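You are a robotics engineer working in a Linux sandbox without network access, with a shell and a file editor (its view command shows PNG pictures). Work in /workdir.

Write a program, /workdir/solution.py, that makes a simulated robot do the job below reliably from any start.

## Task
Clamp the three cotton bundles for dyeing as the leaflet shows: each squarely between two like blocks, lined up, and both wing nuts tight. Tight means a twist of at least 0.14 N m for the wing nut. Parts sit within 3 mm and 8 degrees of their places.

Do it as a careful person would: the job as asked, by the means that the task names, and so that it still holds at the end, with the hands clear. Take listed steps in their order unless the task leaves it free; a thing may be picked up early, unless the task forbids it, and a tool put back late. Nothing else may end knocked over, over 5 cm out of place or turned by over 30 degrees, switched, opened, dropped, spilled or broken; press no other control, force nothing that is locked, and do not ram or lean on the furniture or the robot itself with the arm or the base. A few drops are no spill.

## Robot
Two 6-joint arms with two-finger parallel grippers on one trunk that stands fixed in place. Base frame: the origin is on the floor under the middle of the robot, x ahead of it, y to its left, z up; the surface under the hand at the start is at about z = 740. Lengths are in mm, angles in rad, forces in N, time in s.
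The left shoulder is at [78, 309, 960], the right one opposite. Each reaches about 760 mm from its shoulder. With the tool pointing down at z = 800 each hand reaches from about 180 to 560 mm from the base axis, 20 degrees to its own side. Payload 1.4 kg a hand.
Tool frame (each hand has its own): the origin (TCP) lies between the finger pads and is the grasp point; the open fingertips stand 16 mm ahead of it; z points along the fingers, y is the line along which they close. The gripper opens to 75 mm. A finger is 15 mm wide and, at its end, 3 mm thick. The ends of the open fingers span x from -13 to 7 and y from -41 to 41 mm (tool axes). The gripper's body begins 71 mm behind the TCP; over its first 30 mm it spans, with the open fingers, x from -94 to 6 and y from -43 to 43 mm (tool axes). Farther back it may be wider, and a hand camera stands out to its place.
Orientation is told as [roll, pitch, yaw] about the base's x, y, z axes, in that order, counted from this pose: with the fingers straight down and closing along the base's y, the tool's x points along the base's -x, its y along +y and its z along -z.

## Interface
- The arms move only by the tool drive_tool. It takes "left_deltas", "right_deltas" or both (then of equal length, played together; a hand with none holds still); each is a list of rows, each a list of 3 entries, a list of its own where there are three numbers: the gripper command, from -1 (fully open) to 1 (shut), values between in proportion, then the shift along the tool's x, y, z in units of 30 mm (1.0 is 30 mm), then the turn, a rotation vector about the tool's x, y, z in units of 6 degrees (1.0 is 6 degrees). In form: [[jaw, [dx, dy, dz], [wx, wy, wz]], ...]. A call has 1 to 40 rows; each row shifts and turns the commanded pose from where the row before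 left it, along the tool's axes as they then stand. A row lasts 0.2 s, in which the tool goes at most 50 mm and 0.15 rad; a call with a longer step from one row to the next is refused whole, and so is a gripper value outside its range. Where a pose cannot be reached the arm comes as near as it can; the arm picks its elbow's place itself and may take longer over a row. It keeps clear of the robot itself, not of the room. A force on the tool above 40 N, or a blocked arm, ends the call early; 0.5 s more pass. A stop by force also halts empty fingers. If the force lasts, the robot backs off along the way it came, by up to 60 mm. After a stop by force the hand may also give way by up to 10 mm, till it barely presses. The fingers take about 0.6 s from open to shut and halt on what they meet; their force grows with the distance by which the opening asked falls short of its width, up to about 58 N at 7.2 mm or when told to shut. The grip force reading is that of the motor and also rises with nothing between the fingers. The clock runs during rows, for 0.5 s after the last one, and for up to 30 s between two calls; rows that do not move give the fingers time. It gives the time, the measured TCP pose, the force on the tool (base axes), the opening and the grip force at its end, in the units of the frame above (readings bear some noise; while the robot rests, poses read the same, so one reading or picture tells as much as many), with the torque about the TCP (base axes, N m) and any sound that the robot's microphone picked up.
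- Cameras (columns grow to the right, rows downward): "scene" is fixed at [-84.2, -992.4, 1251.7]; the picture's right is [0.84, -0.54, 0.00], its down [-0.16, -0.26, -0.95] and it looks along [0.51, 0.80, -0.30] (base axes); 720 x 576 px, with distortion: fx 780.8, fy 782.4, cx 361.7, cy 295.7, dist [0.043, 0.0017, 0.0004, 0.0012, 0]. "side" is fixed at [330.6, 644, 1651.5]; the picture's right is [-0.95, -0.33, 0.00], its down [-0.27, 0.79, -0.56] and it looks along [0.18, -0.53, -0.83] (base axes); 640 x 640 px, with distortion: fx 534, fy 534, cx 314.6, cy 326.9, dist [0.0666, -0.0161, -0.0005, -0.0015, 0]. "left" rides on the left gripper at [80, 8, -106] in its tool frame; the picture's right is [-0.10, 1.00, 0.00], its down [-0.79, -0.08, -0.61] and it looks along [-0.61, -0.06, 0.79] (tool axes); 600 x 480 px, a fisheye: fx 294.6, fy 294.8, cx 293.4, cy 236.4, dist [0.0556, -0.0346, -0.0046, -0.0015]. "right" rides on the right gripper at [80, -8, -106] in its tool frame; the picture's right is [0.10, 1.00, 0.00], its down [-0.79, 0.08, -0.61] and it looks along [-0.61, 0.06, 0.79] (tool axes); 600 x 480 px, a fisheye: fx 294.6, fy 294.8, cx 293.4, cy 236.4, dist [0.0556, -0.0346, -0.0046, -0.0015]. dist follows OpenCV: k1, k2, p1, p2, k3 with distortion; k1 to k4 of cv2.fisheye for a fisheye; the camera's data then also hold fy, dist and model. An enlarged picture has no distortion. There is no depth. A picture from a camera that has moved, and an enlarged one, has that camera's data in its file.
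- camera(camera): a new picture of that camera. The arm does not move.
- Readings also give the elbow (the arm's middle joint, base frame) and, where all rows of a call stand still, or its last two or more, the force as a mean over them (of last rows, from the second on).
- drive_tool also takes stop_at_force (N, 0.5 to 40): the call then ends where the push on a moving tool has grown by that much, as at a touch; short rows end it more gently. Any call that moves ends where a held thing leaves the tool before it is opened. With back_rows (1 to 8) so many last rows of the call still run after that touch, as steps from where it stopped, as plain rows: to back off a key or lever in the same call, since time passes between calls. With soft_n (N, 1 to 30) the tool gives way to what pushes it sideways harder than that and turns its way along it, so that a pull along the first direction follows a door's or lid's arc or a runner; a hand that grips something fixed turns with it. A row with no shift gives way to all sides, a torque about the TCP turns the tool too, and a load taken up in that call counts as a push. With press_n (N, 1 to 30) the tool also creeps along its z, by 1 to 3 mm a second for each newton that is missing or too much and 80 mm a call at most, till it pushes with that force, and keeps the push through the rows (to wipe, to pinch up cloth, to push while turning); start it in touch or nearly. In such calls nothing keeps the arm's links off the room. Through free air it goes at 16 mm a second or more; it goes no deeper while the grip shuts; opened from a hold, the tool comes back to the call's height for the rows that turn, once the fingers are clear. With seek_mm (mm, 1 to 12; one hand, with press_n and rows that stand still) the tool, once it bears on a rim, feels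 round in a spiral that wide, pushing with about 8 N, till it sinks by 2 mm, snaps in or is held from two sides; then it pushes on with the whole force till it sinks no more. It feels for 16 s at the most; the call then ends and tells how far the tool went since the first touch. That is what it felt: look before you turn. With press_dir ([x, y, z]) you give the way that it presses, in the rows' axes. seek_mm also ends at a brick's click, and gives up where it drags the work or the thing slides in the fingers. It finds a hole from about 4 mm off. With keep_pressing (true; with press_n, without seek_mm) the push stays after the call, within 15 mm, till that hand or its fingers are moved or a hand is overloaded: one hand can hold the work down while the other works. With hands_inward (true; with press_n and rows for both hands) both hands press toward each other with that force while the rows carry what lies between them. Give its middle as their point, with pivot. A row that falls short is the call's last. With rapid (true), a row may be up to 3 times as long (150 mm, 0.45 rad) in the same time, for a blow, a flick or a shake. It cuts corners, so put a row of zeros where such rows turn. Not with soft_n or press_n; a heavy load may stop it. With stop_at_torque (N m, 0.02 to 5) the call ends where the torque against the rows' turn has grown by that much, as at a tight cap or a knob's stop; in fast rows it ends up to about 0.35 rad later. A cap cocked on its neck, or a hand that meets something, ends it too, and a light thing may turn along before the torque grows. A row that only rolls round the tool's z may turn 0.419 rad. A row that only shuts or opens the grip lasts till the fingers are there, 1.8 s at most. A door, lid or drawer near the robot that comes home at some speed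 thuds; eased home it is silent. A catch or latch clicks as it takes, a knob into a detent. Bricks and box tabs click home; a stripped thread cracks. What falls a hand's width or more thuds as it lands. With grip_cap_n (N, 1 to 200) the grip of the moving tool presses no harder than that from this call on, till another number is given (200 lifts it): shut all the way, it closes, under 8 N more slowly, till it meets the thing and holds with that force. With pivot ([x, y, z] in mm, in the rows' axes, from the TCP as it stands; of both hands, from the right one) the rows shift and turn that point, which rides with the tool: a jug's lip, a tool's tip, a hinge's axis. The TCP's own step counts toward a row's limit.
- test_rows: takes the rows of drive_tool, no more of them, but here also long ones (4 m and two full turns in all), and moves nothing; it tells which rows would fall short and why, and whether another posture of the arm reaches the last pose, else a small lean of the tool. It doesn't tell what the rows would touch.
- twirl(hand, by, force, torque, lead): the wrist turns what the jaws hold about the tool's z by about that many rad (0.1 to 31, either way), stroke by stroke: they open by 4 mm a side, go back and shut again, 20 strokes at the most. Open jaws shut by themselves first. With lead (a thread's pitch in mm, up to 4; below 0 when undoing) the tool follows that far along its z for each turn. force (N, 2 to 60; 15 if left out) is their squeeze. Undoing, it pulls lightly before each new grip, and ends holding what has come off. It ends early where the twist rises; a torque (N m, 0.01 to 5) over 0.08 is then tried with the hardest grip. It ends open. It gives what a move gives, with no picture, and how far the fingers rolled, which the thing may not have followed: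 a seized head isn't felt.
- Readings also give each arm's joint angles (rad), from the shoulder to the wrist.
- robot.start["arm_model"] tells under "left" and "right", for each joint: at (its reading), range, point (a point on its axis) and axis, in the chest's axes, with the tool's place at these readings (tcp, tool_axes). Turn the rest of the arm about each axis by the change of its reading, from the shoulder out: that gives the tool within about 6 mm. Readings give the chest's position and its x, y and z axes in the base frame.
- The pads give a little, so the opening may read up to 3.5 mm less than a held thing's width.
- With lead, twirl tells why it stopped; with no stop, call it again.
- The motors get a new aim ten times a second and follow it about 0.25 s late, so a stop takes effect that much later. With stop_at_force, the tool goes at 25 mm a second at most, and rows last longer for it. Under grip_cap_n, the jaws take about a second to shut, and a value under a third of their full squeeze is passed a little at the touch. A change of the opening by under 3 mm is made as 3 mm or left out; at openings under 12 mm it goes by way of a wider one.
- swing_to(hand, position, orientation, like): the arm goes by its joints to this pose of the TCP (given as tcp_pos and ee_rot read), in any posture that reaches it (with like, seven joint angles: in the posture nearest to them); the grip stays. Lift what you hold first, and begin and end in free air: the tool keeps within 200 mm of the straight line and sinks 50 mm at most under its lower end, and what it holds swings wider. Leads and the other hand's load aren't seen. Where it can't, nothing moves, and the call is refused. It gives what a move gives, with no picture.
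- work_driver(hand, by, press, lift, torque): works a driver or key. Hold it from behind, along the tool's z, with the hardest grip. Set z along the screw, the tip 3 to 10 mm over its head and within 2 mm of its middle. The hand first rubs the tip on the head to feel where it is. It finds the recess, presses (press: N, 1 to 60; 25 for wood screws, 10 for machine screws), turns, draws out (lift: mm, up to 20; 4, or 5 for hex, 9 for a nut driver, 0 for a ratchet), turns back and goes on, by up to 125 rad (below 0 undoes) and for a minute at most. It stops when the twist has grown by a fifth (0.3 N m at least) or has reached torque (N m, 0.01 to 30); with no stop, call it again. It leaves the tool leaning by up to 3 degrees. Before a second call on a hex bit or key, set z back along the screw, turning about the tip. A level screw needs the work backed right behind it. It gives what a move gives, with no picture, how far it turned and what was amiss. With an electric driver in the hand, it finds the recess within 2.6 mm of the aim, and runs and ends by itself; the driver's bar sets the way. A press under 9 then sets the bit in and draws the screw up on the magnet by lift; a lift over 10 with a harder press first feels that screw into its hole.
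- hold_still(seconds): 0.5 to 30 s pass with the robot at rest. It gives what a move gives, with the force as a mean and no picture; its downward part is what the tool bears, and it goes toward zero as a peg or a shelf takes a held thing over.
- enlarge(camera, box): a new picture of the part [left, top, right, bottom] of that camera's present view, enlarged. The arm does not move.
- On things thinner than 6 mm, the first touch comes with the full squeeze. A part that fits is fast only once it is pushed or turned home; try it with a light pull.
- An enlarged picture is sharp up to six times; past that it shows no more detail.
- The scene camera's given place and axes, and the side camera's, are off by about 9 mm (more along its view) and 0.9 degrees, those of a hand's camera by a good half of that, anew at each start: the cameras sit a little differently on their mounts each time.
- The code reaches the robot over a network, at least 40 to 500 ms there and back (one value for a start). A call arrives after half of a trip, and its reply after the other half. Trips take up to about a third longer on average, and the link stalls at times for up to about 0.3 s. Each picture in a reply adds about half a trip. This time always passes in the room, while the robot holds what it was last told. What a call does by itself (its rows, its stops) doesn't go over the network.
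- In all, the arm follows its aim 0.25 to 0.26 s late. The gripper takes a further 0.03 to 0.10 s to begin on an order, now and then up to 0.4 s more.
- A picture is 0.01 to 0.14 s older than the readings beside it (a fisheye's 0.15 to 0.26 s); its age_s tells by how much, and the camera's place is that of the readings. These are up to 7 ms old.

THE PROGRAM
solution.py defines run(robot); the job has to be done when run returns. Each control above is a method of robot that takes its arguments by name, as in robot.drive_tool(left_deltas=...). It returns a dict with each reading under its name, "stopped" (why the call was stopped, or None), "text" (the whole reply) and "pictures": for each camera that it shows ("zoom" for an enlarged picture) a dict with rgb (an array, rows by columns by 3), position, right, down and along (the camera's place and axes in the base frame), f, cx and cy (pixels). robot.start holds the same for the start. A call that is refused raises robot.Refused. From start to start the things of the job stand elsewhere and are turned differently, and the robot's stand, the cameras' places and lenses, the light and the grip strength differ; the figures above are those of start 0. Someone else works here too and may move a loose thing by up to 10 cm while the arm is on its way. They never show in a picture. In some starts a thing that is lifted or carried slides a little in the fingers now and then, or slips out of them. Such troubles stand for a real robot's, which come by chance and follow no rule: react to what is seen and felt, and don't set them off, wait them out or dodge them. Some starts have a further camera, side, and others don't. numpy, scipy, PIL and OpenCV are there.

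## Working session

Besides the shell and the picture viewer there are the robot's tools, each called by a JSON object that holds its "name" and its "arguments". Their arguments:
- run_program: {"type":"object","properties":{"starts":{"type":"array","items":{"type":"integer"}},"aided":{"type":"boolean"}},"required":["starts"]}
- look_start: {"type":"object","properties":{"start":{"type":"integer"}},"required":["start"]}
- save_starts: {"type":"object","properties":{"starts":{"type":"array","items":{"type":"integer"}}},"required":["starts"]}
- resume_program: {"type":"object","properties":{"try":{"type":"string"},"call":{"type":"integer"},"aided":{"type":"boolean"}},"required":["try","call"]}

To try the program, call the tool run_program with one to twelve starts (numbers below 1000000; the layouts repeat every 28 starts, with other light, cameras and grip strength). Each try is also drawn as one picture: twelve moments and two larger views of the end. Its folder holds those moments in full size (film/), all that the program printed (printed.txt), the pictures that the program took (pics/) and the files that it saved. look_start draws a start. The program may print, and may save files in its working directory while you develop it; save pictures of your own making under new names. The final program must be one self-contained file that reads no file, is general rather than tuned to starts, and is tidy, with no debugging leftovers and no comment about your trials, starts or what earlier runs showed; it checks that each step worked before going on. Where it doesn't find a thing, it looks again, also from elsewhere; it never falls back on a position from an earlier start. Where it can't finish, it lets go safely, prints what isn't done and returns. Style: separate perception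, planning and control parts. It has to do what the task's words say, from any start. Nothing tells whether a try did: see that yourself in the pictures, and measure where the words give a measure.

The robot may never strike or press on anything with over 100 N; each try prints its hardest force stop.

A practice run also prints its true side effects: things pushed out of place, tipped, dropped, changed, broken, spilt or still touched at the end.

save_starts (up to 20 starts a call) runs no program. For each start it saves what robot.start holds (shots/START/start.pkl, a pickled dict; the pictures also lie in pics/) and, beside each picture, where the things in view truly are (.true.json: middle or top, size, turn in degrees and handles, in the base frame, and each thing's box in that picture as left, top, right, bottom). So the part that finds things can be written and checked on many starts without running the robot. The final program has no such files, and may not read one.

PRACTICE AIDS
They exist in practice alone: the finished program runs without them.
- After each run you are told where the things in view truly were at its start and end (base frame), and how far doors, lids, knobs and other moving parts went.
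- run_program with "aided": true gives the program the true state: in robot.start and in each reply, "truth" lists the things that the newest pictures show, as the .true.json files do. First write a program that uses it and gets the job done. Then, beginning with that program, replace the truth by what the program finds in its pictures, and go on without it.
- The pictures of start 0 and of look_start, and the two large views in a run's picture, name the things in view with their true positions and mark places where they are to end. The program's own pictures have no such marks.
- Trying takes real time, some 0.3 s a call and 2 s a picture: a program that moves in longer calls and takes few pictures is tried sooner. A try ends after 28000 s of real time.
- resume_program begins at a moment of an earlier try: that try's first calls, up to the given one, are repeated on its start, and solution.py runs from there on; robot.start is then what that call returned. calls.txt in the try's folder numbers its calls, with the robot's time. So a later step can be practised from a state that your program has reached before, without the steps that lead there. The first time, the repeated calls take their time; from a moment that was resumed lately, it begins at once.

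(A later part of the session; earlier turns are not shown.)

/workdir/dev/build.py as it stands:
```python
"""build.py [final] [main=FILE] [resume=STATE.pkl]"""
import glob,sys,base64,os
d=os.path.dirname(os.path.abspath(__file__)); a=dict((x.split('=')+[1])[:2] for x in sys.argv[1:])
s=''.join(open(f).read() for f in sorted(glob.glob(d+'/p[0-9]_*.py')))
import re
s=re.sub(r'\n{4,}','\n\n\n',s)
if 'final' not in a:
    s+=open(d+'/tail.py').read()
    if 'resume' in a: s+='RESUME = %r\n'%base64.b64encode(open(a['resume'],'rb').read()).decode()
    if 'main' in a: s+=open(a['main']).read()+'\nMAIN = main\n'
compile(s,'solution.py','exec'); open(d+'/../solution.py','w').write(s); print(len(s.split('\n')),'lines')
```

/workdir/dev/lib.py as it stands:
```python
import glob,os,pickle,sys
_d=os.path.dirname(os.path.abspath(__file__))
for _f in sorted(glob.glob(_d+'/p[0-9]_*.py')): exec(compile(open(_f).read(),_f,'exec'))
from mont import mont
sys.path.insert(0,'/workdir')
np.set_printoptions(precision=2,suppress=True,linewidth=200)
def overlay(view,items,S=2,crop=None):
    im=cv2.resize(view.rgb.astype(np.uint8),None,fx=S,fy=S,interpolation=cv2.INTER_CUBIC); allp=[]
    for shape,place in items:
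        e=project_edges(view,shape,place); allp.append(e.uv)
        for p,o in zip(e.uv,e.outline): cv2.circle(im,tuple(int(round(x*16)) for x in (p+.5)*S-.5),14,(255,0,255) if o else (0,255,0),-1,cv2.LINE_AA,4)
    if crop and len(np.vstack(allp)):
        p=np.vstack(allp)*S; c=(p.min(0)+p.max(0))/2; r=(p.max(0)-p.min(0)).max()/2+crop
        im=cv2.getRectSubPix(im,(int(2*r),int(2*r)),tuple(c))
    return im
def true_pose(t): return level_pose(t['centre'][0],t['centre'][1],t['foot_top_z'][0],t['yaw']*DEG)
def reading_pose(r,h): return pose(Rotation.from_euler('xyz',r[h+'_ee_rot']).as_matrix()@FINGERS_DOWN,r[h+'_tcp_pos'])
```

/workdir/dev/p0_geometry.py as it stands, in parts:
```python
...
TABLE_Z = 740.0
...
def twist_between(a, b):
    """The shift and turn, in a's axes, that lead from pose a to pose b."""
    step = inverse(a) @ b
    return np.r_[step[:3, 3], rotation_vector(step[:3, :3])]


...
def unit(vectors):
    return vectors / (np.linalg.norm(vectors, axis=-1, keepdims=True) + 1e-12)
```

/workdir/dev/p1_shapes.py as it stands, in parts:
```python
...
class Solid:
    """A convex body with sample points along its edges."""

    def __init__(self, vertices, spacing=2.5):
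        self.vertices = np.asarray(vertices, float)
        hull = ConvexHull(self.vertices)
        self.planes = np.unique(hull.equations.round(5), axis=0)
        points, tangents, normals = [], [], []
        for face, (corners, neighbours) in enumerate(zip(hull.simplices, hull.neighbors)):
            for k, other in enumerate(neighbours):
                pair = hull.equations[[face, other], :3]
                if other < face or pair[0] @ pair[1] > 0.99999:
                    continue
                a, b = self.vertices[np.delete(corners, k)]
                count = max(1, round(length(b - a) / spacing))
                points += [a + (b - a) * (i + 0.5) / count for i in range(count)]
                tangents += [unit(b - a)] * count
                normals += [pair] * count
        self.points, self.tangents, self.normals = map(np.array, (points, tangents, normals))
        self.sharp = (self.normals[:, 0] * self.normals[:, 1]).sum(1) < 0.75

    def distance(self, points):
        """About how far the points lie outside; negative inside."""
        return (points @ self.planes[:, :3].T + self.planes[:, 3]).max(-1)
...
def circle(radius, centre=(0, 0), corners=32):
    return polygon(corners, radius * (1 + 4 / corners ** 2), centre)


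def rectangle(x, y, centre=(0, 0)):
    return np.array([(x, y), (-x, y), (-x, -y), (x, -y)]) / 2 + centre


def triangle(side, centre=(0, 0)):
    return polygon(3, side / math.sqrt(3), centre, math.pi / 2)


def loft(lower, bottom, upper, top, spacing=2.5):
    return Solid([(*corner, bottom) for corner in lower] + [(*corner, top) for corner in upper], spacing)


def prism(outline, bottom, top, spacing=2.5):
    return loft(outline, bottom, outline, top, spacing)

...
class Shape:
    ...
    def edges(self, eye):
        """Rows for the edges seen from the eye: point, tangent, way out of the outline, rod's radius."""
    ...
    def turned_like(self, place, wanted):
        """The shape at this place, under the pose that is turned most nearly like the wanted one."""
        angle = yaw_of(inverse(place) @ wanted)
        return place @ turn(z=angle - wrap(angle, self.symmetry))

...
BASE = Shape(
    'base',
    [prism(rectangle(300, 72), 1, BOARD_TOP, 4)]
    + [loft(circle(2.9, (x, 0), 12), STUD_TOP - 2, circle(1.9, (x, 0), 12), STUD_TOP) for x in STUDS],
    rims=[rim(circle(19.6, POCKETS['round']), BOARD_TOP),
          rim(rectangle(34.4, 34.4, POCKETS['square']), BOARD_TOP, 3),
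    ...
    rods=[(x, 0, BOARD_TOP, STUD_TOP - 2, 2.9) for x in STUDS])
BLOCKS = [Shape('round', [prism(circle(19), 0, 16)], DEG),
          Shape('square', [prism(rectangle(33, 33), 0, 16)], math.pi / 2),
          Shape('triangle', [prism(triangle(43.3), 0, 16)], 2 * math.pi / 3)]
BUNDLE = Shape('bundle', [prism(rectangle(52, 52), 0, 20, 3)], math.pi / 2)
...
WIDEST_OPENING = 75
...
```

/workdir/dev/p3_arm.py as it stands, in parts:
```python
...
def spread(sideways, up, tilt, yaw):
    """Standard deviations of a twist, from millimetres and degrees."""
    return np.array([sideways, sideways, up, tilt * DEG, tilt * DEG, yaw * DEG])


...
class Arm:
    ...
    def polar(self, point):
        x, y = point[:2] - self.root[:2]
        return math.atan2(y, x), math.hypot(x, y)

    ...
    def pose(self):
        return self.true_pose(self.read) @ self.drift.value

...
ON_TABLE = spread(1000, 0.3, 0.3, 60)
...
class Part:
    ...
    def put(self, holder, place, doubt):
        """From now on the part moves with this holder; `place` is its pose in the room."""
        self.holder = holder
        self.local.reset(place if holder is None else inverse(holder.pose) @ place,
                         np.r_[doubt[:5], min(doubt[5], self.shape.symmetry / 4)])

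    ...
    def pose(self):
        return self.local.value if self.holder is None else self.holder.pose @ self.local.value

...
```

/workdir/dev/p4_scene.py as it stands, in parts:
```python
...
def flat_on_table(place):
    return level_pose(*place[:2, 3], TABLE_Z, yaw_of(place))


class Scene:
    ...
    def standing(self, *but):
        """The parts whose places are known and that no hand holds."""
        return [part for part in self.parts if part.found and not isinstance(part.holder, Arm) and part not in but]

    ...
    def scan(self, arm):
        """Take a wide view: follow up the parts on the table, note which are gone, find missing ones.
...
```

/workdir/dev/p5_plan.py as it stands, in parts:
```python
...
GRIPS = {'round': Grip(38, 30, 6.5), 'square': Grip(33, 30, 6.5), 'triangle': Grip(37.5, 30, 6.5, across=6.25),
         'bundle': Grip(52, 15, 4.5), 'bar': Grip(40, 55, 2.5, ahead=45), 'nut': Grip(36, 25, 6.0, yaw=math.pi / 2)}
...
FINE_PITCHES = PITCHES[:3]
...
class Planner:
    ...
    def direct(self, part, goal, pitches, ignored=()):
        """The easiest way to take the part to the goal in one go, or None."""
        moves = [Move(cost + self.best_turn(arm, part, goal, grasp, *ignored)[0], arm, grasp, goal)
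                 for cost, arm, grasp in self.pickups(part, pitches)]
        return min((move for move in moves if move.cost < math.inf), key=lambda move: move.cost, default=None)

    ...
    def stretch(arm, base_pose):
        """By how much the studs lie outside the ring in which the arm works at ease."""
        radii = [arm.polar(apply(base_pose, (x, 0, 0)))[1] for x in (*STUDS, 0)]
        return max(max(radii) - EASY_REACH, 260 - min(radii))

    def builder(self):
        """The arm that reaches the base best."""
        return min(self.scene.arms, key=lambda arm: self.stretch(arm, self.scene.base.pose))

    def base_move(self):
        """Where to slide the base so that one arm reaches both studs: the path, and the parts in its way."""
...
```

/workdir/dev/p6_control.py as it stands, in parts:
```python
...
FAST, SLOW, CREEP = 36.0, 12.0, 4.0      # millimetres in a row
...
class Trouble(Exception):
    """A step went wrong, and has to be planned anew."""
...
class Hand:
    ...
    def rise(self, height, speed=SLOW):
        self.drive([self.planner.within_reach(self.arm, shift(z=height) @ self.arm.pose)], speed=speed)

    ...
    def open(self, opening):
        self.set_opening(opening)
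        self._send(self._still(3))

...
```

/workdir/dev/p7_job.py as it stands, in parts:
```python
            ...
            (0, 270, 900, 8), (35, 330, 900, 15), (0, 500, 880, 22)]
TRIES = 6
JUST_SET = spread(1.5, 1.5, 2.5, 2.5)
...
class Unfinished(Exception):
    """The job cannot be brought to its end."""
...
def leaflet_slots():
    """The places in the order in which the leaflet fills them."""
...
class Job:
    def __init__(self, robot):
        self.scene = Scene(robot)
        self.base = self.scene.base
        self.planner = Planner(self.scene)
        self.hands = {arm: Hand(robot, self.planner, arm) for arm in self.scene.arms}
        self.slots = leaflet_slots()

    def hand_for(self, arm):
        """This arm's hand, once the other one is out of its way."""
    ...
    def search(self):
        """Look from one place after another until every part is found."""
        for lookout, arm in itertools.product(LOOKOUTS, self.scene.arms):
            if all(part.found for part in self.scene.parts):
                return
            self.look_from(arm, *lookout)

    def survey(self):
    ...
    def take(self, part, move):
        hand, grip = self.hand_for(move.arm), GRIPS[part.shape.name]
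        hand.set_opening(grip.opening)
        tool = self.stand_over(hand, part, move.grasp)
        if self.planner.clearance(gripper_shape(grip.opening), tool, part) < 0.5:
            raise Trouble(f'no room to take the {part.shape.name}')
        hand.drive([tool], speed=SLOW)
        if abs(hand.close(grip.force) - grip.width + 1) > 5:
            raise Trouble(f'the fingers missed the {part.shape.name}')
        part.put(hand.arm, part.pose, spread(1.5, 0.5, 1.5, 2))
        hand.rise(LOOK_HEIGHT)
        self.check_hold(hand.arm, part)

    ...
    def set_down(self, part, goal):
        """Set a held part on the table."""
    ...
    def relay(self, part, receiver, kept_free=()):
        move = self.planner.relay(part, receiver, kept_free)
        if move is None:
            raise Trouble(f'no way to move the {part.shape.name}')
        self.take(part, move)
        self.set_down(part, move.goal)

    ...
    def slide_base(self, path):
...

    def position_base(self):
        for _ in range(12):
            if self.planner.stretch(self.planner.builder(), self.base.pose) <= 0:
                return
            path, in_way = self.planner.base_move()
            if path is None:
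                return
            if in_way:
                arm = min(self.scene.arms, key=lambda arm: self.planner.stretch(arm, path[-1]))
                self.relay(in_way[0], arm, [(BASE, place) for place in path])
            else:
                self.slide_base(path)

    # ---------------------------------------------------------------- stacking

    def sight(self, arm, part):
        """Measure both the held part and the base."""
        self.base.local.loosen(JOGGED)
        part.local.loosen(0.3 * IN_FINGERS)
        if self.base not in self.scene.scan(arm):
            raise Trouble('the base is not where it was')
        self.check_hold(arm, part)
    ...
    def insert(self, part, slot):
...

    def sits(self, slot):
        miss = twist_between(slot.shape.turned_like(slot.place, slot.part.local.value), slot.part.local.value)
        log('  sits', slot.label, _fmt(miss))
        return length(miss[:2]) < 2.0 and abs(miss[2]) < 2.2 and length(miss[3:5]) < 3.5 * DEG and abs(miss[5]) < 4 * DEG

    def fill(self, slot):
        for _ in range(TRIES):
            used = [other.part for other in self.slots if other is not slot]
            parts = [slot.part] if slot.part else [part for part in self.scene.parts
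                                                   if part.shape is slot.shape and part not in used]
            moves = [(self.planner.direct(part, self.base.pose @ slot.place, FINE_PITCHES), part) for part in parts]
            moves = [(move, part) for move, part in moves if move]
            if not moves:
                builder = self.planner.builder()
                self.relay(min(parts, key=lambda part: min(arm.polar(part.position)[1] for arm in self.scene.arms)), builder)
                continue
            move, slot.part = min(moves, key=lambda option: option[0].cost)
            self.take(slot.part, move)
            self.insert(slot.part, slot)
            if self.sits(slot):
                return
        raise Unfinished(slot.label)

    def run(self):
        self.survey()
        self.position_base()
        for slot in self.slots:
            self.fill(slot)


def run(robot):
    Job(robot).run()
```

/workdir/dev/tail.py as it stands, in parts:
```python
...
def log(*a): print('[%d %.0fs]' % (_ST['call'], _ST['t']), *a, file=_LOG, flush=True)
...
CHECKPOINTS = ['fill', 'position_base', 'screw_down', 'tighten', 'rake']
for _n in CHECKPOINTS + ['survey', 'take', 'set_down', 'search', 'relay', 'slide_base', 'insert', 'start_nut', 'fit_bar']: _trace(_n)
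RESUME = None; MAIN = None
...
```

View /workdir/m.png

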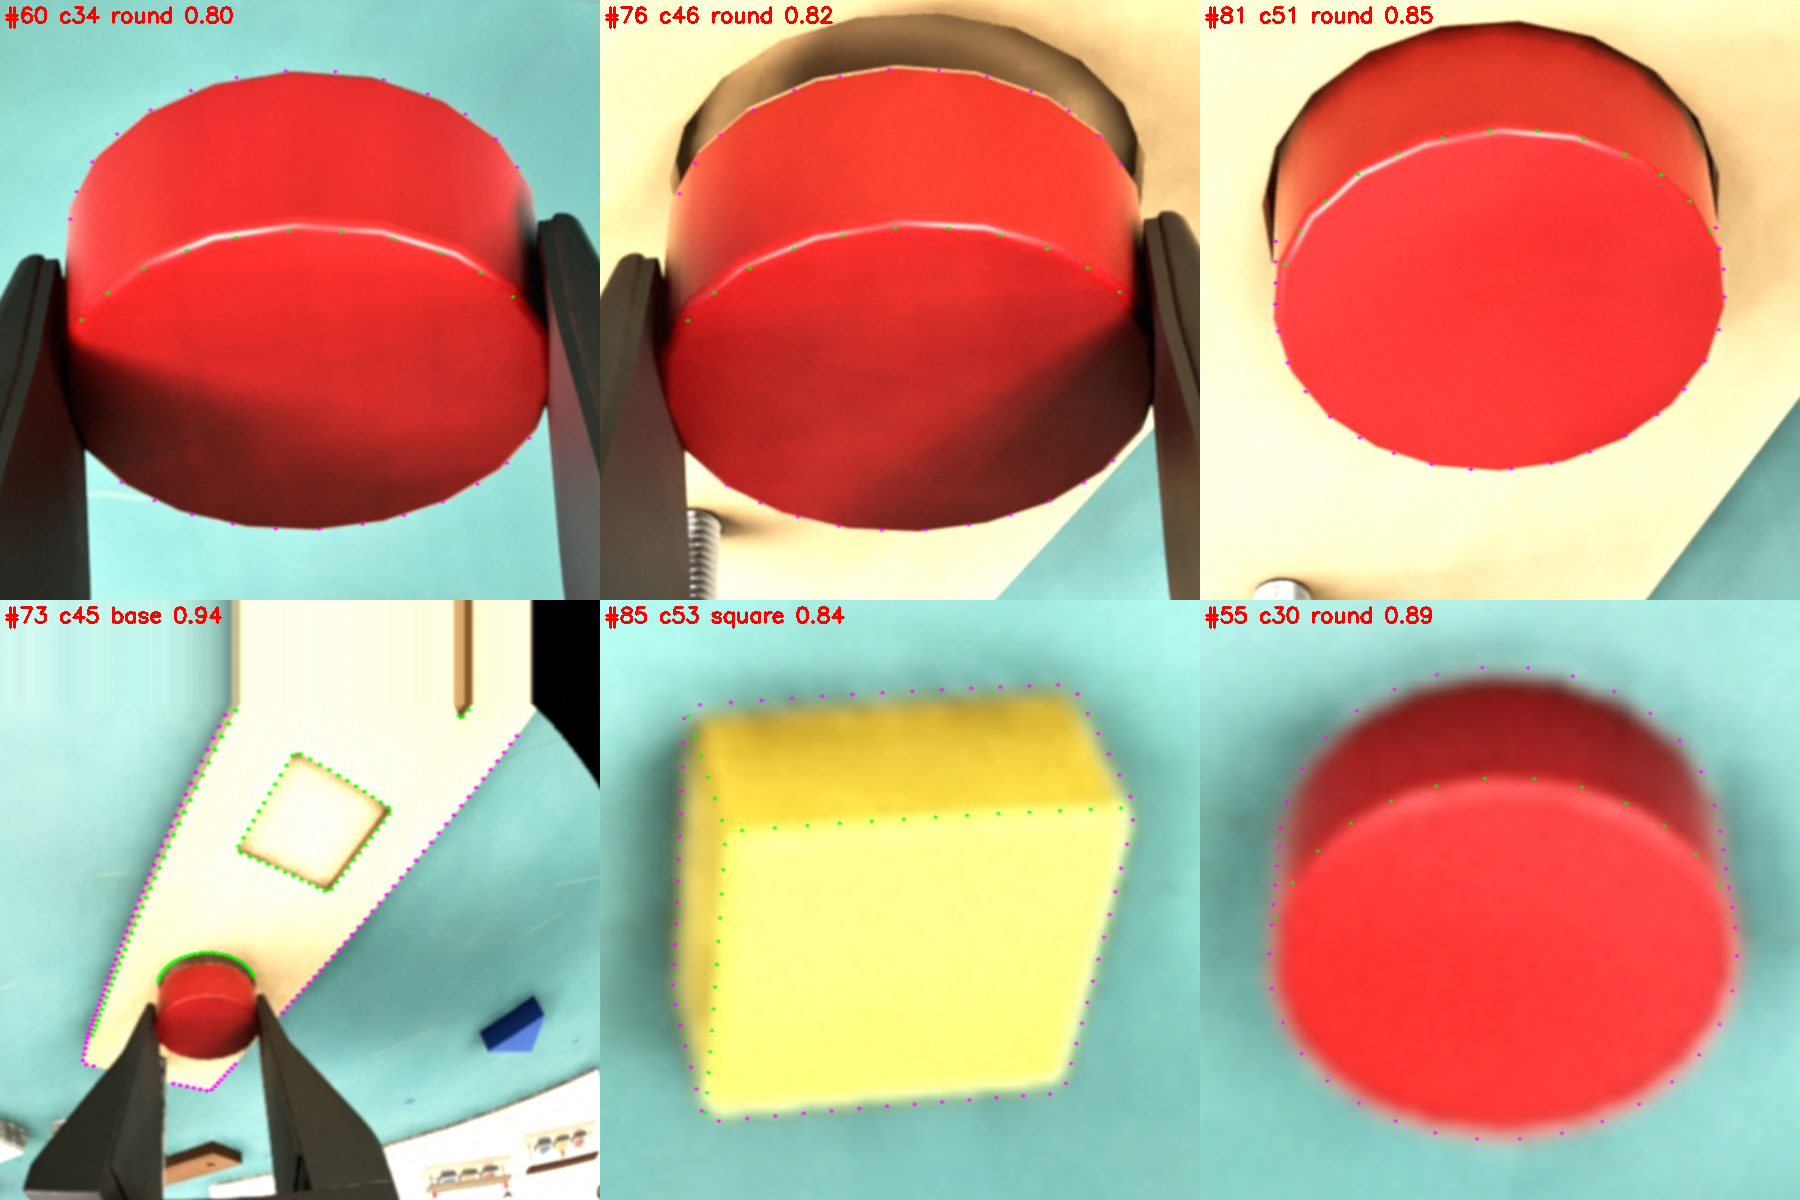

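```bash
cd /workdir/dev; export OMP_NUM_THREADS=1 OPENBLAS_NUM_THREADS=1; python - <<'E'
s=open('p1_shapes.py').read()
s=s.replace('''    """A convex body with sample points along its edges."""

    def __init__(self, vertices, spacing=2.5):''','''    """A convex body with sample points along its edges; a bevel takes so much off the sharp ones."""

    def __init__(self, vertices, spacing=2.5, bevel=0.0):''')
s=s.replace('''.sum(1) < 0.75

''','''.sum(1) < 0.75
        self.points -= bevel * unit(self.normals.sum(1)) * self.sharp[:, None]

''')
s=s.replace('''def loft(lower, bottom, upper, top, spacing=2.5):
    return Solid([(*corner, bottom) for corner in lower] + [(*corner, top) for corner in upper], spacing)


def prism(outline, bottom, top, spacing=2.5):
    return loft(outline, bottom, outline, top, spacing)''','''def loft(lower, bottom, upper, top, spacing=2.5, bevel=0.0):
    return Solid([(*corner, bottom) for corner in lower] + [(*corner, top) for corner in upper], spacing, bevel)


def prism(outline, bottom, top, spacing=2.5, bevel=0.0):
    return loft(outline, bottom, outline, top, spacing, bevel)''')
s=s.replace("prism(circle(19), 0, 16)","prism(circle(18.85, corners=48), 0, 16, bevel=0.3)").replace("prism(rectangle(33, 33), 0, 16)","prism(rectangle(33, 33), 0, 16, bevel=0.3)").replace("prism(triangle(43.3), 0, 16)","prism(triangle(43.3), 0, 16, bevel=0.3)")
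open('p1_shapes.py','w').write(s)
s=open('p7_job.py').read()
s=s.replace("""        part.put(hand.arm, part.pose, spread(1.5, 0.5, 1.5, 2))
""","""        self.taken_from = part.holder, part.pose
        part.put(hand.arm, part.pose, spread(1.5, 0.5, 1.5, 2))
""")
a=s.index("    def position_base"); b=s.index("    # ---------------------------------------------------------------- stacking")
s=s[:a]+'''    def position_base(self):
        """One step toward having the base where an arm reaches all of it; tells whether it is there."""
        if self.planner.stretch(self.planner.builder(), self.base.pose) <= 0:
            return True
        path, in_way = self.planner.base_move()
        if in_way:
            arm = min(self.scene.arms, key=lambda arm: self.planner.stretch(arm, path[-1]))
            self.relay(in_way[0], arm, [(BASE, place) for place in path])
        elif path:
            self.slide_base(path)
        return path is None

'''+s[b:]
a=s.index("    def fill(self"); b=s.index("def run(robot)")
s=s[:a]+'''    def fill(self, slot):
        """One step toward having a part in the slot; tells whether it is there."""
        used = [other.part for other in self.slots if other is not slot]
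        parts = [part for part in self.scene.standing(*used) if part.shape is slot.shape]
        parts = [part for part in parts if part.holder is self.base] or parts
        if not parts:
            raise Trouble(f'no {slot.shape.name} is found')
        moves = [(self.planner.direct(part, self.base.pose @ slot.place, FINE_PITCHES), part) for part in parts]
        moves = [(move, part) for move, part in moves if move]
        if not moves:
            part = min(parts, key=lambda part: min(arm.polar(part.position)[1] for arm in self.scene.arms))
            self.relay(part, self.planner.builder())
            return False
        move, part = min(moves, key=lambda option: option[0].cost)
        self.take(part, move)
        self.insert(part, slot)
        slot.part = part if self.sits(part, slot) else None
        return slot.part is not None

    # ---------------------------------------------------------------- the whole

    def recover(self):
        """Empty the hands, take them clear of things, and find what is missing."""
        for arm, hand in self.hands.items():
            for part in self.scene.parts:
                if part.holder is arm and abs(arm.opening - GRIPS[part.shape.name].width) < 6:
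                    self.set_down(part, flat_on_table(self.taken_from[1]))
                elif part.holder is arm:
                    part.put(None, flat_on_table(part.pose), ON_TABLE)
                    part.found = False
            if hand.jaw > 0.99:
                hand.open(min(WIDEST_OPENING, arm.opening + 14))
            if arm.pose[2, 3] < TABLE_Z + 130 and not all(part.found for part in self.scene.parts):
                hand.rise(TABLE_Z + 140 - arm.pose[2, 3], FAST)
                self.scene.scan(arm)
        self.search()

    def persist(self, label, step, *arguments):
        """Repeat a step until it tells that it is done."""
        troubled = False
        for _ in range(TRIES):
            try:
                if troubled:
                    self.recover()
                troubled = False
                if step(*arguments):
                    return
            except Trouble:
                troubled = True
        raise Unfinished(label)

    def run(self):
        self.survey()
        self.persist('the base is out of reach', self.position_base)
        for slot in self.slots:
            self.persist(slot.label, self.fill, slot)


'''+s[b:]
s=s.replace("""    def sits(self, slot):
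        miss = twist_between(slot.shape.turned_like(slot.place, slot.part.local.value), slot.part.local.value)
""","""    def sits(self, part, slot):
        miss = twist_between(slot.shape.turned_like(slot.place, part.local.value), part.local.value)
""").replace("TRIES = 6","TRIES = 10").replace("""        self.slots = leaflet_slots()
""","""        self.slots = leaflet_slots()
        self.taken_from = None
""")
open('p7_job.py','w').write(s)
s=open('tail.py').read()
s=s.replace("'search', 'relay'","'recover', 'relay'")
open('tail.py','w').write(s)
E
python build.py
```

```text
1690 lines
```

{"name": "run_program", "arguments": {"starts": [0,13,21], "aided": true}}

```text
start 0: the program ran to its end; ended at 275 s after 143 calls; force stops 0; side effects: dc cotton is still touched; picture: runs/011_start0/film.png
truly, at the start (base frame, mm): dye clamp base middle [471.0, 164.0, 784.0], turned 112.0 degrees; round resist block middle [446.0, 381.0, 748.0], turned -107.0 degrees; round resist block middle [591.0, 423.0, 748.0], turned -81.0 degrees; folded cotton bundle middle [555.0, -46.0, 750.0], turned -11.0 degrees; square resist block middle [373.0, 444.0, 748.0], turned -38.0 degrees; square resist block middle [584.0, 513.0, 748.0], turned -95.0 degrees; folded cotton bundle middle [499.0, -128.0, 750.0], turned -88.0 degrees; triangle resist block middle [433.0, 502.0, 748.0], turned -84.0 degrees; triangle resist block middle [624.0, 249.0, 748.0], turned -71.0 degrees; folded cotton bundle middle [565.0, -320.0, 750.0], turned -94.0 degrees; clamp bar middle [661.0, -140.0, 746.0], turned 95.0 degrees; wing nut middle [393.0, -43.0, 750.0], turned 12.0 degrees; wing nut middle [355.0, -219.0, 750.0], turned -27.0 degrees
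truly, at the end (base frame, mm): dye clamp base middle [419.0, 178.0, 784.0], turned 111.0 degrees; round resist block middle [446.0, 107.0, 760.0], turned 160.0 degrees; round resist block middle [591.0, 423.0, 748.0], turned -81.0 degrees; folded cotton bundle middle [555.0, -46.0, 750.0], turned -11.0 degrees; square resist block middle [419.0, 177.0, 760.0], turned -68.0 degrees; square resist block middle [584.0, 513.0, 748.0], turned -95.0 degrees; folded cotton bundle middle [479.0, -105.0, 788.0], turned -87.0 degrees; triangle resist block middle [395.0, 255.0, 760.0], turned -9.0 degrees; triangle resist block middle [624.0, 249.0, 748.0], turned -71.0 degrees; folded cotton bundle middle [565.0, -320.0, 750.0], turned -94.0 degrees; clamp bar middle [661.0, -140.0, 746.0], turned 95.0 degrees; wing nut middle [393.0, -43.0, 750.0], turned 12.0 degrees; wing nut middle [355.0, -219.0, 750.0], turned -27.0 degrees; centre medallion middle [455.0, -715.0, 744.0], turned -90.0 degrees; dye clamp leaflet middle [851.0, 127.0, 873.0], turned -97.0 degrees
Traceback (most recent call last):
  File "solution.py", line 1686, in run
    try: MAIN(job) if MAIN else job.run()
                                ~~~~~~~^^
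  File "solution.py", line 1582, in run
    self.persist(slot.label, self.fill, slot)
    ~~~~~~~~~~~~^^^^^^^^^^^^^^^^^^^^^^^^^^^^^
  File "solution.py", line 1576, in persist
    raise Unfinished(label)
<run_path>.Unfinished: bundle on the round block

calls 143 sim 271.6 cpu 80 missing ['square', 'triangle']

start 13: the program ran to its end; ended at 506 s after 220 calls; force stops 0; side effects: none; picture: runs/011_start13/film.png
truly, at the start (base frame, mm): dye clamp base middle [375.0, 284.0, 784.0], turned -44.0 degrees; round resist block middle [272.0, 473.0, 748.0], turned -65.0 degrees; round resist block middle [503.0, 486.0, 748.0], turned -96.0 degrees; folded cotton bundle middle [485.0, 108.0, 750.0], turned -81.0 degrees; square resist block middle [252.0, 574.0, 748.0], turned -6.0 degrees; square resist block middle [459.0, 661.0, 748.0], turned 91.0 degrees; folded cotton bundle middle [519.0, -19.0, 750.0], turned -88.0 degrees; triangle resist block middle [266.0, 639.0, 748.0], turned -74.0 degrees; triangle resist block middle [418.0, 520.0, 748.0], turned -104.0 degrees; folded cotton bundle middle [342.0, -165.0, 750.0], turned -61.0 degrees; clamp bar middle [572.0, 227.0, 746.0], turned -92.0 degrees; wing nut middle [331.0, 40.0, 750.0], turned 57.0 degrees; wing nut middle [392.0, -4.0, 750.0], turned -91.0 degrees
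truly, at the end (base frame, mm): dye clamp base middle [400.0, 304.0, 784.0], turned -55.0 degrees; round resist block middle [272.0, 473.0, 748.0], turned -65.0 degrees; round resist block middle [356.0, 365.0, 760.0], turned -150.0 degrees; folded cotton bundle middle [485.0, 108.0, 750.0], turned -81.0 degrees; square resist block middle [400.0, 303.0, 760.0], turned -55.0 degrees; square resist block middle [459.0, 661.0, 748.0], turned 91.0 degrees; folded cotton bundle middle [519.0, -19.0, 750.0], turned -88.0 degrees; triangle resist block middle [277.0, 629.0, 748.0], turned -81.0 degrees; triangle resist block middle [420.0, 431.0, 748.0], turned -103.0 degrees; folded cotton bundle middle [342.0, -165.0, 750.0], turned -61.0 degrees; clamp bar middle [572.0, 227.0, 746.0], turned -92.0 degrees; wing nut middle [331.0, 40.0, 750.0], turned 57.0 degrees; wing nut middle [392.0, -4.0, 750.0], turned -91.0 degrees; centre medallion middle [355.0, -565.0, 744.0], turned -90.0 degrees; blue fabric petal middle [406.0, -666.0, 746.0], turned -79.0 degrees; pink fabric petal middle [511.0, -664.0, 746.0], turned -103.0 degrees
Traceback (most recent call last):
  File "solution.py", line 1686, in run
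    try: MAIN(job) if MAIN else job.run()
                                ~~~~~~~^^
  File "solution.py", line 1582, in run
    self.persist(slot.label, self.fill, slot)
    ~~~~~~~~~~~~^^^^^^^^^^^^^^^^^^^^^^^^^^^^^
  File "solution.py", line 1576, in persist
    raise Unfinished(label)
<run_path>.Unfinished: lower triangle block

calls 220 sim 504.8 cpu 80 missing []

start 21: the program ran to its end; ended at 759 s after 362 calls; force stops 0; side effects: dc cotton is still touched; picture: runs/011_start21/film.png
truly, at the start (base frame, mm): dye clamp base middle [363.0, 205.0, 784.0], turned -81.0 degrees; round resist block middle [304.0, 409.0, 748.0], turned 117.0 degrees; round resist block middle [406.0, 547.0, 748.0], turned -23.0 degrees; folded cotton bundle middle [386.0, 6.0, 750.0], turned -101.0 degrees; square resist block middle [272.0, 519.0, 748.0], turned 111.0 degrees; square resist block middle [514.0, 560.0, 748.0], turned -133.0 degrees; folded cotton bundle middle [418.0, -101.0, 750.0], turned -79.0 degrees; triangle resist block middle [456.0, 649.0, 748.0], turned -36.0 degrees; triangle resist block middle [421.0, 445.0, 748.0], turned -55.0 degrees; folded cotton bundle middle [533.0, -161.0, 750.0], turned -105.0 degrees; clamp bar middle [524.0, 73.0, 746.0], turned 90.0 degrees; wing nut middle [277.0, -48.0, 750.0], turned -101.0 degrees; wing nut middle [341.0, -73.0, 750.0], turned -63.0 degrees
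truly, at the end (base frame, mm): dye clamp base middle [363.0, 205.0, 784.0], turned -81.0 degrees; round resist block middle [351.0, 280.0, 760.0], turned 47.0 degrees; round resist block middle [367.0, 512.0, 748.0], turned -22.0 degrees; folded cotton bundle middle [352.0, 282.0, 778.0], turned -82.0 degrees; square resist block middle [272.0, 519.0, 748.0], turned 111.0 degrees; square resist block middle [363.0, 205.0, 760.0], turned 99.0 degrees; folded cotton bundle middle [363.0, 205.0, 815.0], turned -81.0 degrees; triangle resist block middle [459.0, 644.0, 748.0], turned -37.0 degrees; triangle resist block middle [367.0, 134.0, 760.0], turned 39.0 degrees; folded cotton bundle middle [533.0, -161.0, 750.0], turned -105.0 degrees; clamp bar middle [524.0, 73.0, 746.0], turned 90.0 degrees; wing nut middle [277.0, -48.0, 750.0], turned -101.0 degrees; wing nut middle [341.0, -73.0, 750.0], turned -63.0 degrees; centre medallion middle [355.0, -615.0, 744.0], turned -90.0 degrees; blue fabric petal middle [406.0, -716.0, 746.0], turned -79.0 degrees; pink fabric petal middle [511.0, -714.0, 746.0], turned -103.0 degrees
Traceback (most recent call last):
  File "solution.py", line 1686, in run
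    try: MAIN(job) if MAIN else job.run()
                                ~~~~~~~^^
  File "solution.py", line 1582, in run
    self.persist(slot.label, self.fill, slot)
    ~~~~~~~~~~~~^^^^^^^^^^^^^^^^^^^^^^^^^^^^^
  File "solution.py", line 1576, in persist
    raise Unfinished(label)
<run_path>.Unfinished: bundle on the square block

calls 362 sim 758.4 cpu 110 missing []
```

```bash
cd /workdir; cat > dev/lg.sh <<'E'
#!/bin/bash
# lg.sh RUN [from] [to] : short log
f=$(ls -d /workdir/runs/$1* | head -1)/log.txt
awk -v a=${2:-0} -v b=${3:-99999} '/^\[/{n=substr($1,2)+0} n>=a&&n<=b' $f | grep -E "${4:-CHECKPOINT|TROUBLE|> |line_up|down|sits|FAIL|REFUSED|Error|stop|reach}" | cut -c1-${5:-170}
E
chmod +x dev/lg.sh; dev/lg.sh 011_start0 20 135 | grep -v 'measure.*FAIL.* d [2-5][0-9][0-9]' | head -70; echo; dev/lg.sh 011_start13 20 150 'CHECKPOINT|TROUBLE|> |sits'| head -50
```

```text
[27 71s] CHECKPOINT position_base 
[27 71s] > slide_base 
[35 91s] CHECKPOINT position_base 
[35 91s] CHECKPOINT fill lower round block
[35 91s] > take round0 left
[41 108s] > insert round0 lower round block
[44 114s]   line_up (-0.8 1.0 2.1|-0.4 -0.7 0.4)
[47 117s]   line_up (-0.5 -0.8 -1.0|-0.2 -0.3 -0.2)
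[50 120s]   line_up (-0.0 -0.2 0.2|-0.1 0.0 -0.2)
[51 123s]   down (0.7 -1.0 -0.6|-0.2 0.2 0.1)
[55 126s]   sits lower round block (-0.5 0.0 -0.7|0.7 0.8 0.2)
[55 126s] CHECKPOINT fill lower square block
[55 126s] > take square1 left
[61 143s] > insert square1 lower square block
[64 148s]   line_up (-4.3 0.9 -1.1|0.5 1.0 0.1)
[67 152s]   line_up (0.9 0.2 0.6|-0.2 0.5 -0.1)
[70 156s]   line_up (0.4 0.8 0.3|0.3 0.4 -0.6)
[72 159s]   adopt #114 triangle 5 FAIL sup 0.87 shown 0.81 d 349 (16.6 0.3 -0.3|-0.4 -0.4 33.3) 
[73 159s]   line_up (0.1 -0.3 0.4|-0.0 0.4 0.6)
[74 163s]   down (-1.2 -0.3 1.1|0.0 -0.0 0.0)
[78 166s]   sits lower square block (-0.9 -0.1 1.6|-0.3 1.1 0.1)
[78 166s] CHECKPOINT fill lower triangle block
[78 166s] > take triangle2 left
[84 182s] > insert triangle2 lower triangle block
[87 190s]   line_up (-2.0 -1.0 3.5|0.2 -0.9 0.2)
[90 193s]   line_up (0.1 0.1 -1.4|0.1 0.1 0.1)
[91 196s]   down (0.5 -0.2 -0.2|0.0 0.2 -0.2)
[95 200s]   sits lower triangle block (0.5 -1.0 -0.1|-0.0 0.1 -0.2)
[95 200s] CHECKPOINT fill bundle on the round block
[95 200s] > relay bundle6 
[95 200s] > take bundle6 left
[101 217s]   measure #144 bundle 6 FAIL sup 0.40 shown 0.67 d 152 (2.2 -1.7 -2.1|0.1 4.3 -0.7) 
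[102 217s] > set_down bundle6 
[104 224s]   adopt #149 triangle 5 FAIL sup 0.78 shown 1.00 d 312 (-31.3 -6.2 -2.0|-0.8 0.1 15.8) 
[105 224s]   measure #150 bundle 6 FAIL sup 0.61 shown 0.98 d 153 (0.5 1.1 -0.1|1.0 0.7 3.2) 
[107 229s] TROUBLE in set_down the arm did not get there
[107 229s] TROUBLE in relay the arm did not get there
[107 229s] TROUBLE in fill the arm did not get there
[107 229s] > recover
[107 229s] > set_down bundle6 
[110 235s]   measure #156 bundle 6 FAIL sup 0.56 shown 0.74 d 152 (1.6 0.2 2.8|-0.2 -7.1 -0.0) 
[111 235s]   measure #157 bundle 6 FAIL sup 0.80 shown 0.74 d 154 (0.8 0.7 -2.4|-0.0 3.7 0.7) 
[111 235s] TROUBLE in set_down the bundle is not seen in the hand
[111 235s] TROUBLE in recover the bundle is not seen in the hand
[111 235s] > recover
[111 235s] > set_down bundle6 
[114 240s]   measure #162 bundle 6 FAIL sup 0.51 shown 0.75 d 155 (3.6 -0.1 0.7|-0.4 -4.1 -0.5) 
[115 240s]   measure #163 bundle 6 FAIL sup 0.86 shown 0.76 d 152 (-2.6 0.1 -5.1|-0.6 13.9 -0.5) 
[115 240s] TROUBLE in set_down the bundle is not seen in the hand
[115 240s] TROUBLE in recover the bundle is not seen in the hand
[115 240s] > recover
[115 240s] > set_down bundle6 
[118 244s]   measure #168 bundle 6 FAIL sup 0.50 shown 0.78 d 155 (3.4 -1.7 1.6|-2.4 -5.8 -3.7) 
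[119 244s]   measure #169 bundle 6 FAIL sup 0.85 shown 0.74 d 152 (-2.4 0.3 -5.5|-0.4 14.6 0.1) 
[119 244s] TROUBLE in set_down the bundle is not seen in the hand
[119 244s] TROUBLE in recover the bundle is not seen in the hand
[119 244s] > recover
[119 244s] > set_down bundle6 
[122 248s]   measure #174 bundle 6 FAIL sup 0.41 shown 0.76 d 156 (4.1 -0.5 -0.2|-1.2 -3.2 -0.7) 
[123 248s]   measure #175 bundle 6 FAIL sup 0.87 shown 0.75 d 152 (-2.5 0.4 -5.2|-0.5 14.1 0.3) 
[123 248s] TROUBLE in set_down the bundle is not seen in the hand
[123 248s] TROUBLE in recover the bundle is not seen in the hand
[123 248s] > recover
[123 248s] > set_down bundle6 
[126 253s]   measure #180 bundle 6 FAIL sup 0.50 shown 0.78 d 154 (3.2 -1.7 1.7|-2.6 -5.9 -4.0) 
[127 253s]   measure #181 bundle 6 FAIL sup 0.80 shown 0.77 d 152 (-2.8 1.5 -5.0|0.6 14.0 3.0) 
[127 253s] TROUBLE in set_down the bundle is not seen in the hand
[127 253s] TROUBLE in recover the bundle is not seen in the hand
[127 253s] > recover
[127 253s] > set_down bundle6 

[27 78s] CHECKPOINT position_base 
[27 78s] CHECKPOINT fill lower round block
[27 78s] > take round3 left
[33 97s] > insert round3 lower round block
[44 115s]   sits lower round block (-0.4 0.3 0.4|1.1 -0.1 -0.3)
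[44 115s] CHECKPOINT fill lower square block
[44 115s] > take square1 left
[50 132s] > insert square1 lower square block
[70 164s]   sits lower square block (-1.1 0.2 2.0|-0.2 1.3 -0.2)
[70 164s] CHECKPOINT fill lower triangle block
[70 164s] > take triangle2 left
[76 182s] > insert triangle2 lower triangle block
[81 193s] TROUBLE in insert the base is not where it was
[81 193s] TROUBLE in fill the base is not where it was
[81 193s] > recover
[81 193s] > set_down triangle2 
[87 208s] CHECKPOINT fill lower triangle block
[87 208s] > take triangle2 left
[93 219s] > insert triangle2 lower triangle block
[101 234s] TROUBLE in insert the base is not where it was
[101 234s] TROUBLE in fill the base is not where it was
[101 234s] > recover
[101 234s] > set_down triangle2 
[107 248s] CHECKPOINT fill lower triangle block
[107 248s] > take triangle2 left
[113 261s] > insert triangle2 lower triangle block
[118 272s] TROUBLE in insert the base is not where it was
[118 272s] TROUBLE in fill the base is not where it was
[118 272s] > recover
[118 272s] > set_down triangle2 
[124 287s] CHECKPOINT fill lower triangle block
[124 287s] > take triangle2 left
[130 297s] > insert triangle2 lower triangle block
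[135 308s] TROUBLE in insert the base is not where it was
[135 308s] TROUBLE in fill the base is not where it was
[135 308s] > recover
[135 308s] > set_down triangle2 
[141 323s] CHECKPOINT fill lower triangle block
[141 323s] > take triangle2 left
[147 334s] > insert triangle2 lower triangle block
```

```bash
cd /workdir; dev/lg.sh 011_start0 95 107 . 230; dev/lg.sh 011_start13 77 81 'base|line_up' ; cd dev; python fitview.py 011_start0 144 145 150 157 114 149
```

```text
[95 200s]   measure #138 triangle 2 OK sup 0.91 shown 0.75 d 185 (0.1 -0.7 0.1|-0.0 -0.1 0.0) onbase est (76.6 -3.1 11.9 yaw 119.8 tilt 0.1) true (80.5 -5.2 12.0 yaw -120.0 tilt 0.0) 0
[95 200s]   sits lower triangle block (0.5 -1.0 -0.1|-0.0 0.1 -0.2)
[95 200s] CHECKPOINT fill bundle on the round block
[95 200s] > relay bundle6 
[95 200s] > take bundle6 left
[96 208s] drive_tool left 23  [492.9, -125.4, 805.2] F [1.33, -1.49, -0.32] T [0.01, -0.01, 0.02] w 74.5 0.1 
[97 208s]   measure #139 bundle 6 OK sup 0.90 shown 1.00 d 169 (1.7 -1.6 0.8|0.0 0.1 -0.7) err [-5.7 -6.5  0.5] -0.2
[97 208s]   measure #140 bar 9 OK sup 0.87 shown 0.91 d 321 (-1.8 -1.2 -0.8|-0.6 -0.1 -0.0) err [-7.7 -4.9 -0.6] -0.2
[97 208s]   measure #141 bundle 8 OK sup 0.79 shown 1.00 d 234 (-0.7 -0.5 0.5|-0.8 -0.0 1.0) err [-7.6 -5.9  0.1] -0.7
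[97 208s]   measure #142 bundle 7 OK sup 0.75 shown 1.00 d 301 (-0.4 1.9 1.5|0.9 0.6 -0.3) err [-7.6 -4.9  0.3] -0.1
[97 208s]   measure #143 triangle 5 FAIL sup 0.77 shown 0.85 d 464 (1.7 -1.4 -2.1|-0.0 0.0 1.0) 
[98 211s] drive_tool left 6  [497.6, -127.5, 761.0] F [-0.15, 0.17, 0.59] T [0.03, 0.02, -0.01] w 74.5 0.1 
[99 215s] drive_tool left 6 {'grip_cap_n': 15} [496.9, -127.3, 758.3] F [0.69, -0.83, -0.1] T [0.0, 0.01, 0.02] w 51.5 15.9 
[100 217s] drive_tool left 6  [496.7, -126.8, 802.4] F [1.25, -1.05, -1.25] T [0.0, 0.0, -0.01] w 51.5 15.7 
[101 217s]   measure #144 bundle 6 FAIL sup 0.40 shown 0.67 d 152 (2.2 -1.7 -2.1|0.1 4.3 -0.7) 
[102 217s]   measure #145 bundle 6 OK sup 0.77 shown 0.70 d 153 (2.7 -3.3 -3.8|-1.3 6.1 -4.2) onbase est (-317.2 33.3 41.3 yaw -113.3 tilt 6.0) true (-316.2 35.7 41.0 yaw 161.0 tilt 0.0) 3
[102 217s] > set_down bundle6 
[103 224s] drive_tool left 28  [477.7, 381.2, 796.2] F [-0.92, 0.2, 1.17] T [-0.03, 0.0, 0.02] w 51.5 16.3 
[104 224s]   measure #146 round 3 OK sup 0.92 shown 0.91 d 271 (-4.1 -1.8 -0.5|-0.3 0.6 0.1) err [-10.8  -8.1  -0.5] -0.1
[104 224s]   measure #147 square 4 FAIL sup 0.77 shown 1.00 d 297 (2.0 1.4 -0.7|0.5 -1.4 -0.6) 
[104 224s]   measure #148 triangle 5 FAIL sup 0.78 shown 1.00 d 307 (1.5 -1.4 -0.9|0.1 -0.7 0.7) 
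[104 224s]   adopt #149 triangle 5 FAIL sup 0.78 shown 1.00 d 312 (-31.3 -6.2 -2.0|-0.8 0.1 15.8) 
[105 224s]   measure #150 bundle 6 FAIL sup 0.61 shown 0.98 d 153 (0.5 1.1 -0.1|1.0 0.7 3.2) 
[106 224s]   measure #151 bundle 6 OK sup 0.52 shown 0.78 d 152 (1.0 0.5 8.4|1.5 -19.9 2.3) onbase est (168.8 -139.9 52.8 yaw -98.0 tilt 18.7) true (170.9 -135.2 46.0 yaw 174.0 tilt 0.0) 2
[107 229s] drive_tool left 6  [494.7, 385.9, 758.8] F [-5.19, -1.0, 11.72] T [-0.01, -0.18, -0.02] w 51.5 16.6 
[107 229s] TROUBLE in set_down the arm did not get there
[107 229s] TROUBLE in relay the arm did not get there
[107 229s] TROUBLE in fill the arm did not get there
[107 229s] > recover
[107 229s] > set_down bundle6 
[78 189s]   measure #114 base 10 OK sup 0.93 shown 0.31 d 160 (0.8 -2.4 0.1|-0.5 -0.4 -0.2) err [-1.3 -0.8  0.1] -1.1
[79 189s]   measure #117 triangle 2 OK sup 0.93 shown 0.72 d 155 (-1.4 0.3 1.3|0.1 -0.3 -0.2) onbase est (71.4 -5.8 47.3 yaw 0.0 tilt 1.0) true (73.3 -8.6 50.0 yaw -121.0
[79 189s]   line_up (-4.6 -1.8 0.3|1.0 -0.0 0.0)
[81 193s] TROUBLE in insert the base is not where it was
[81 193s] TROUBLE in fill the base is not where it was
```

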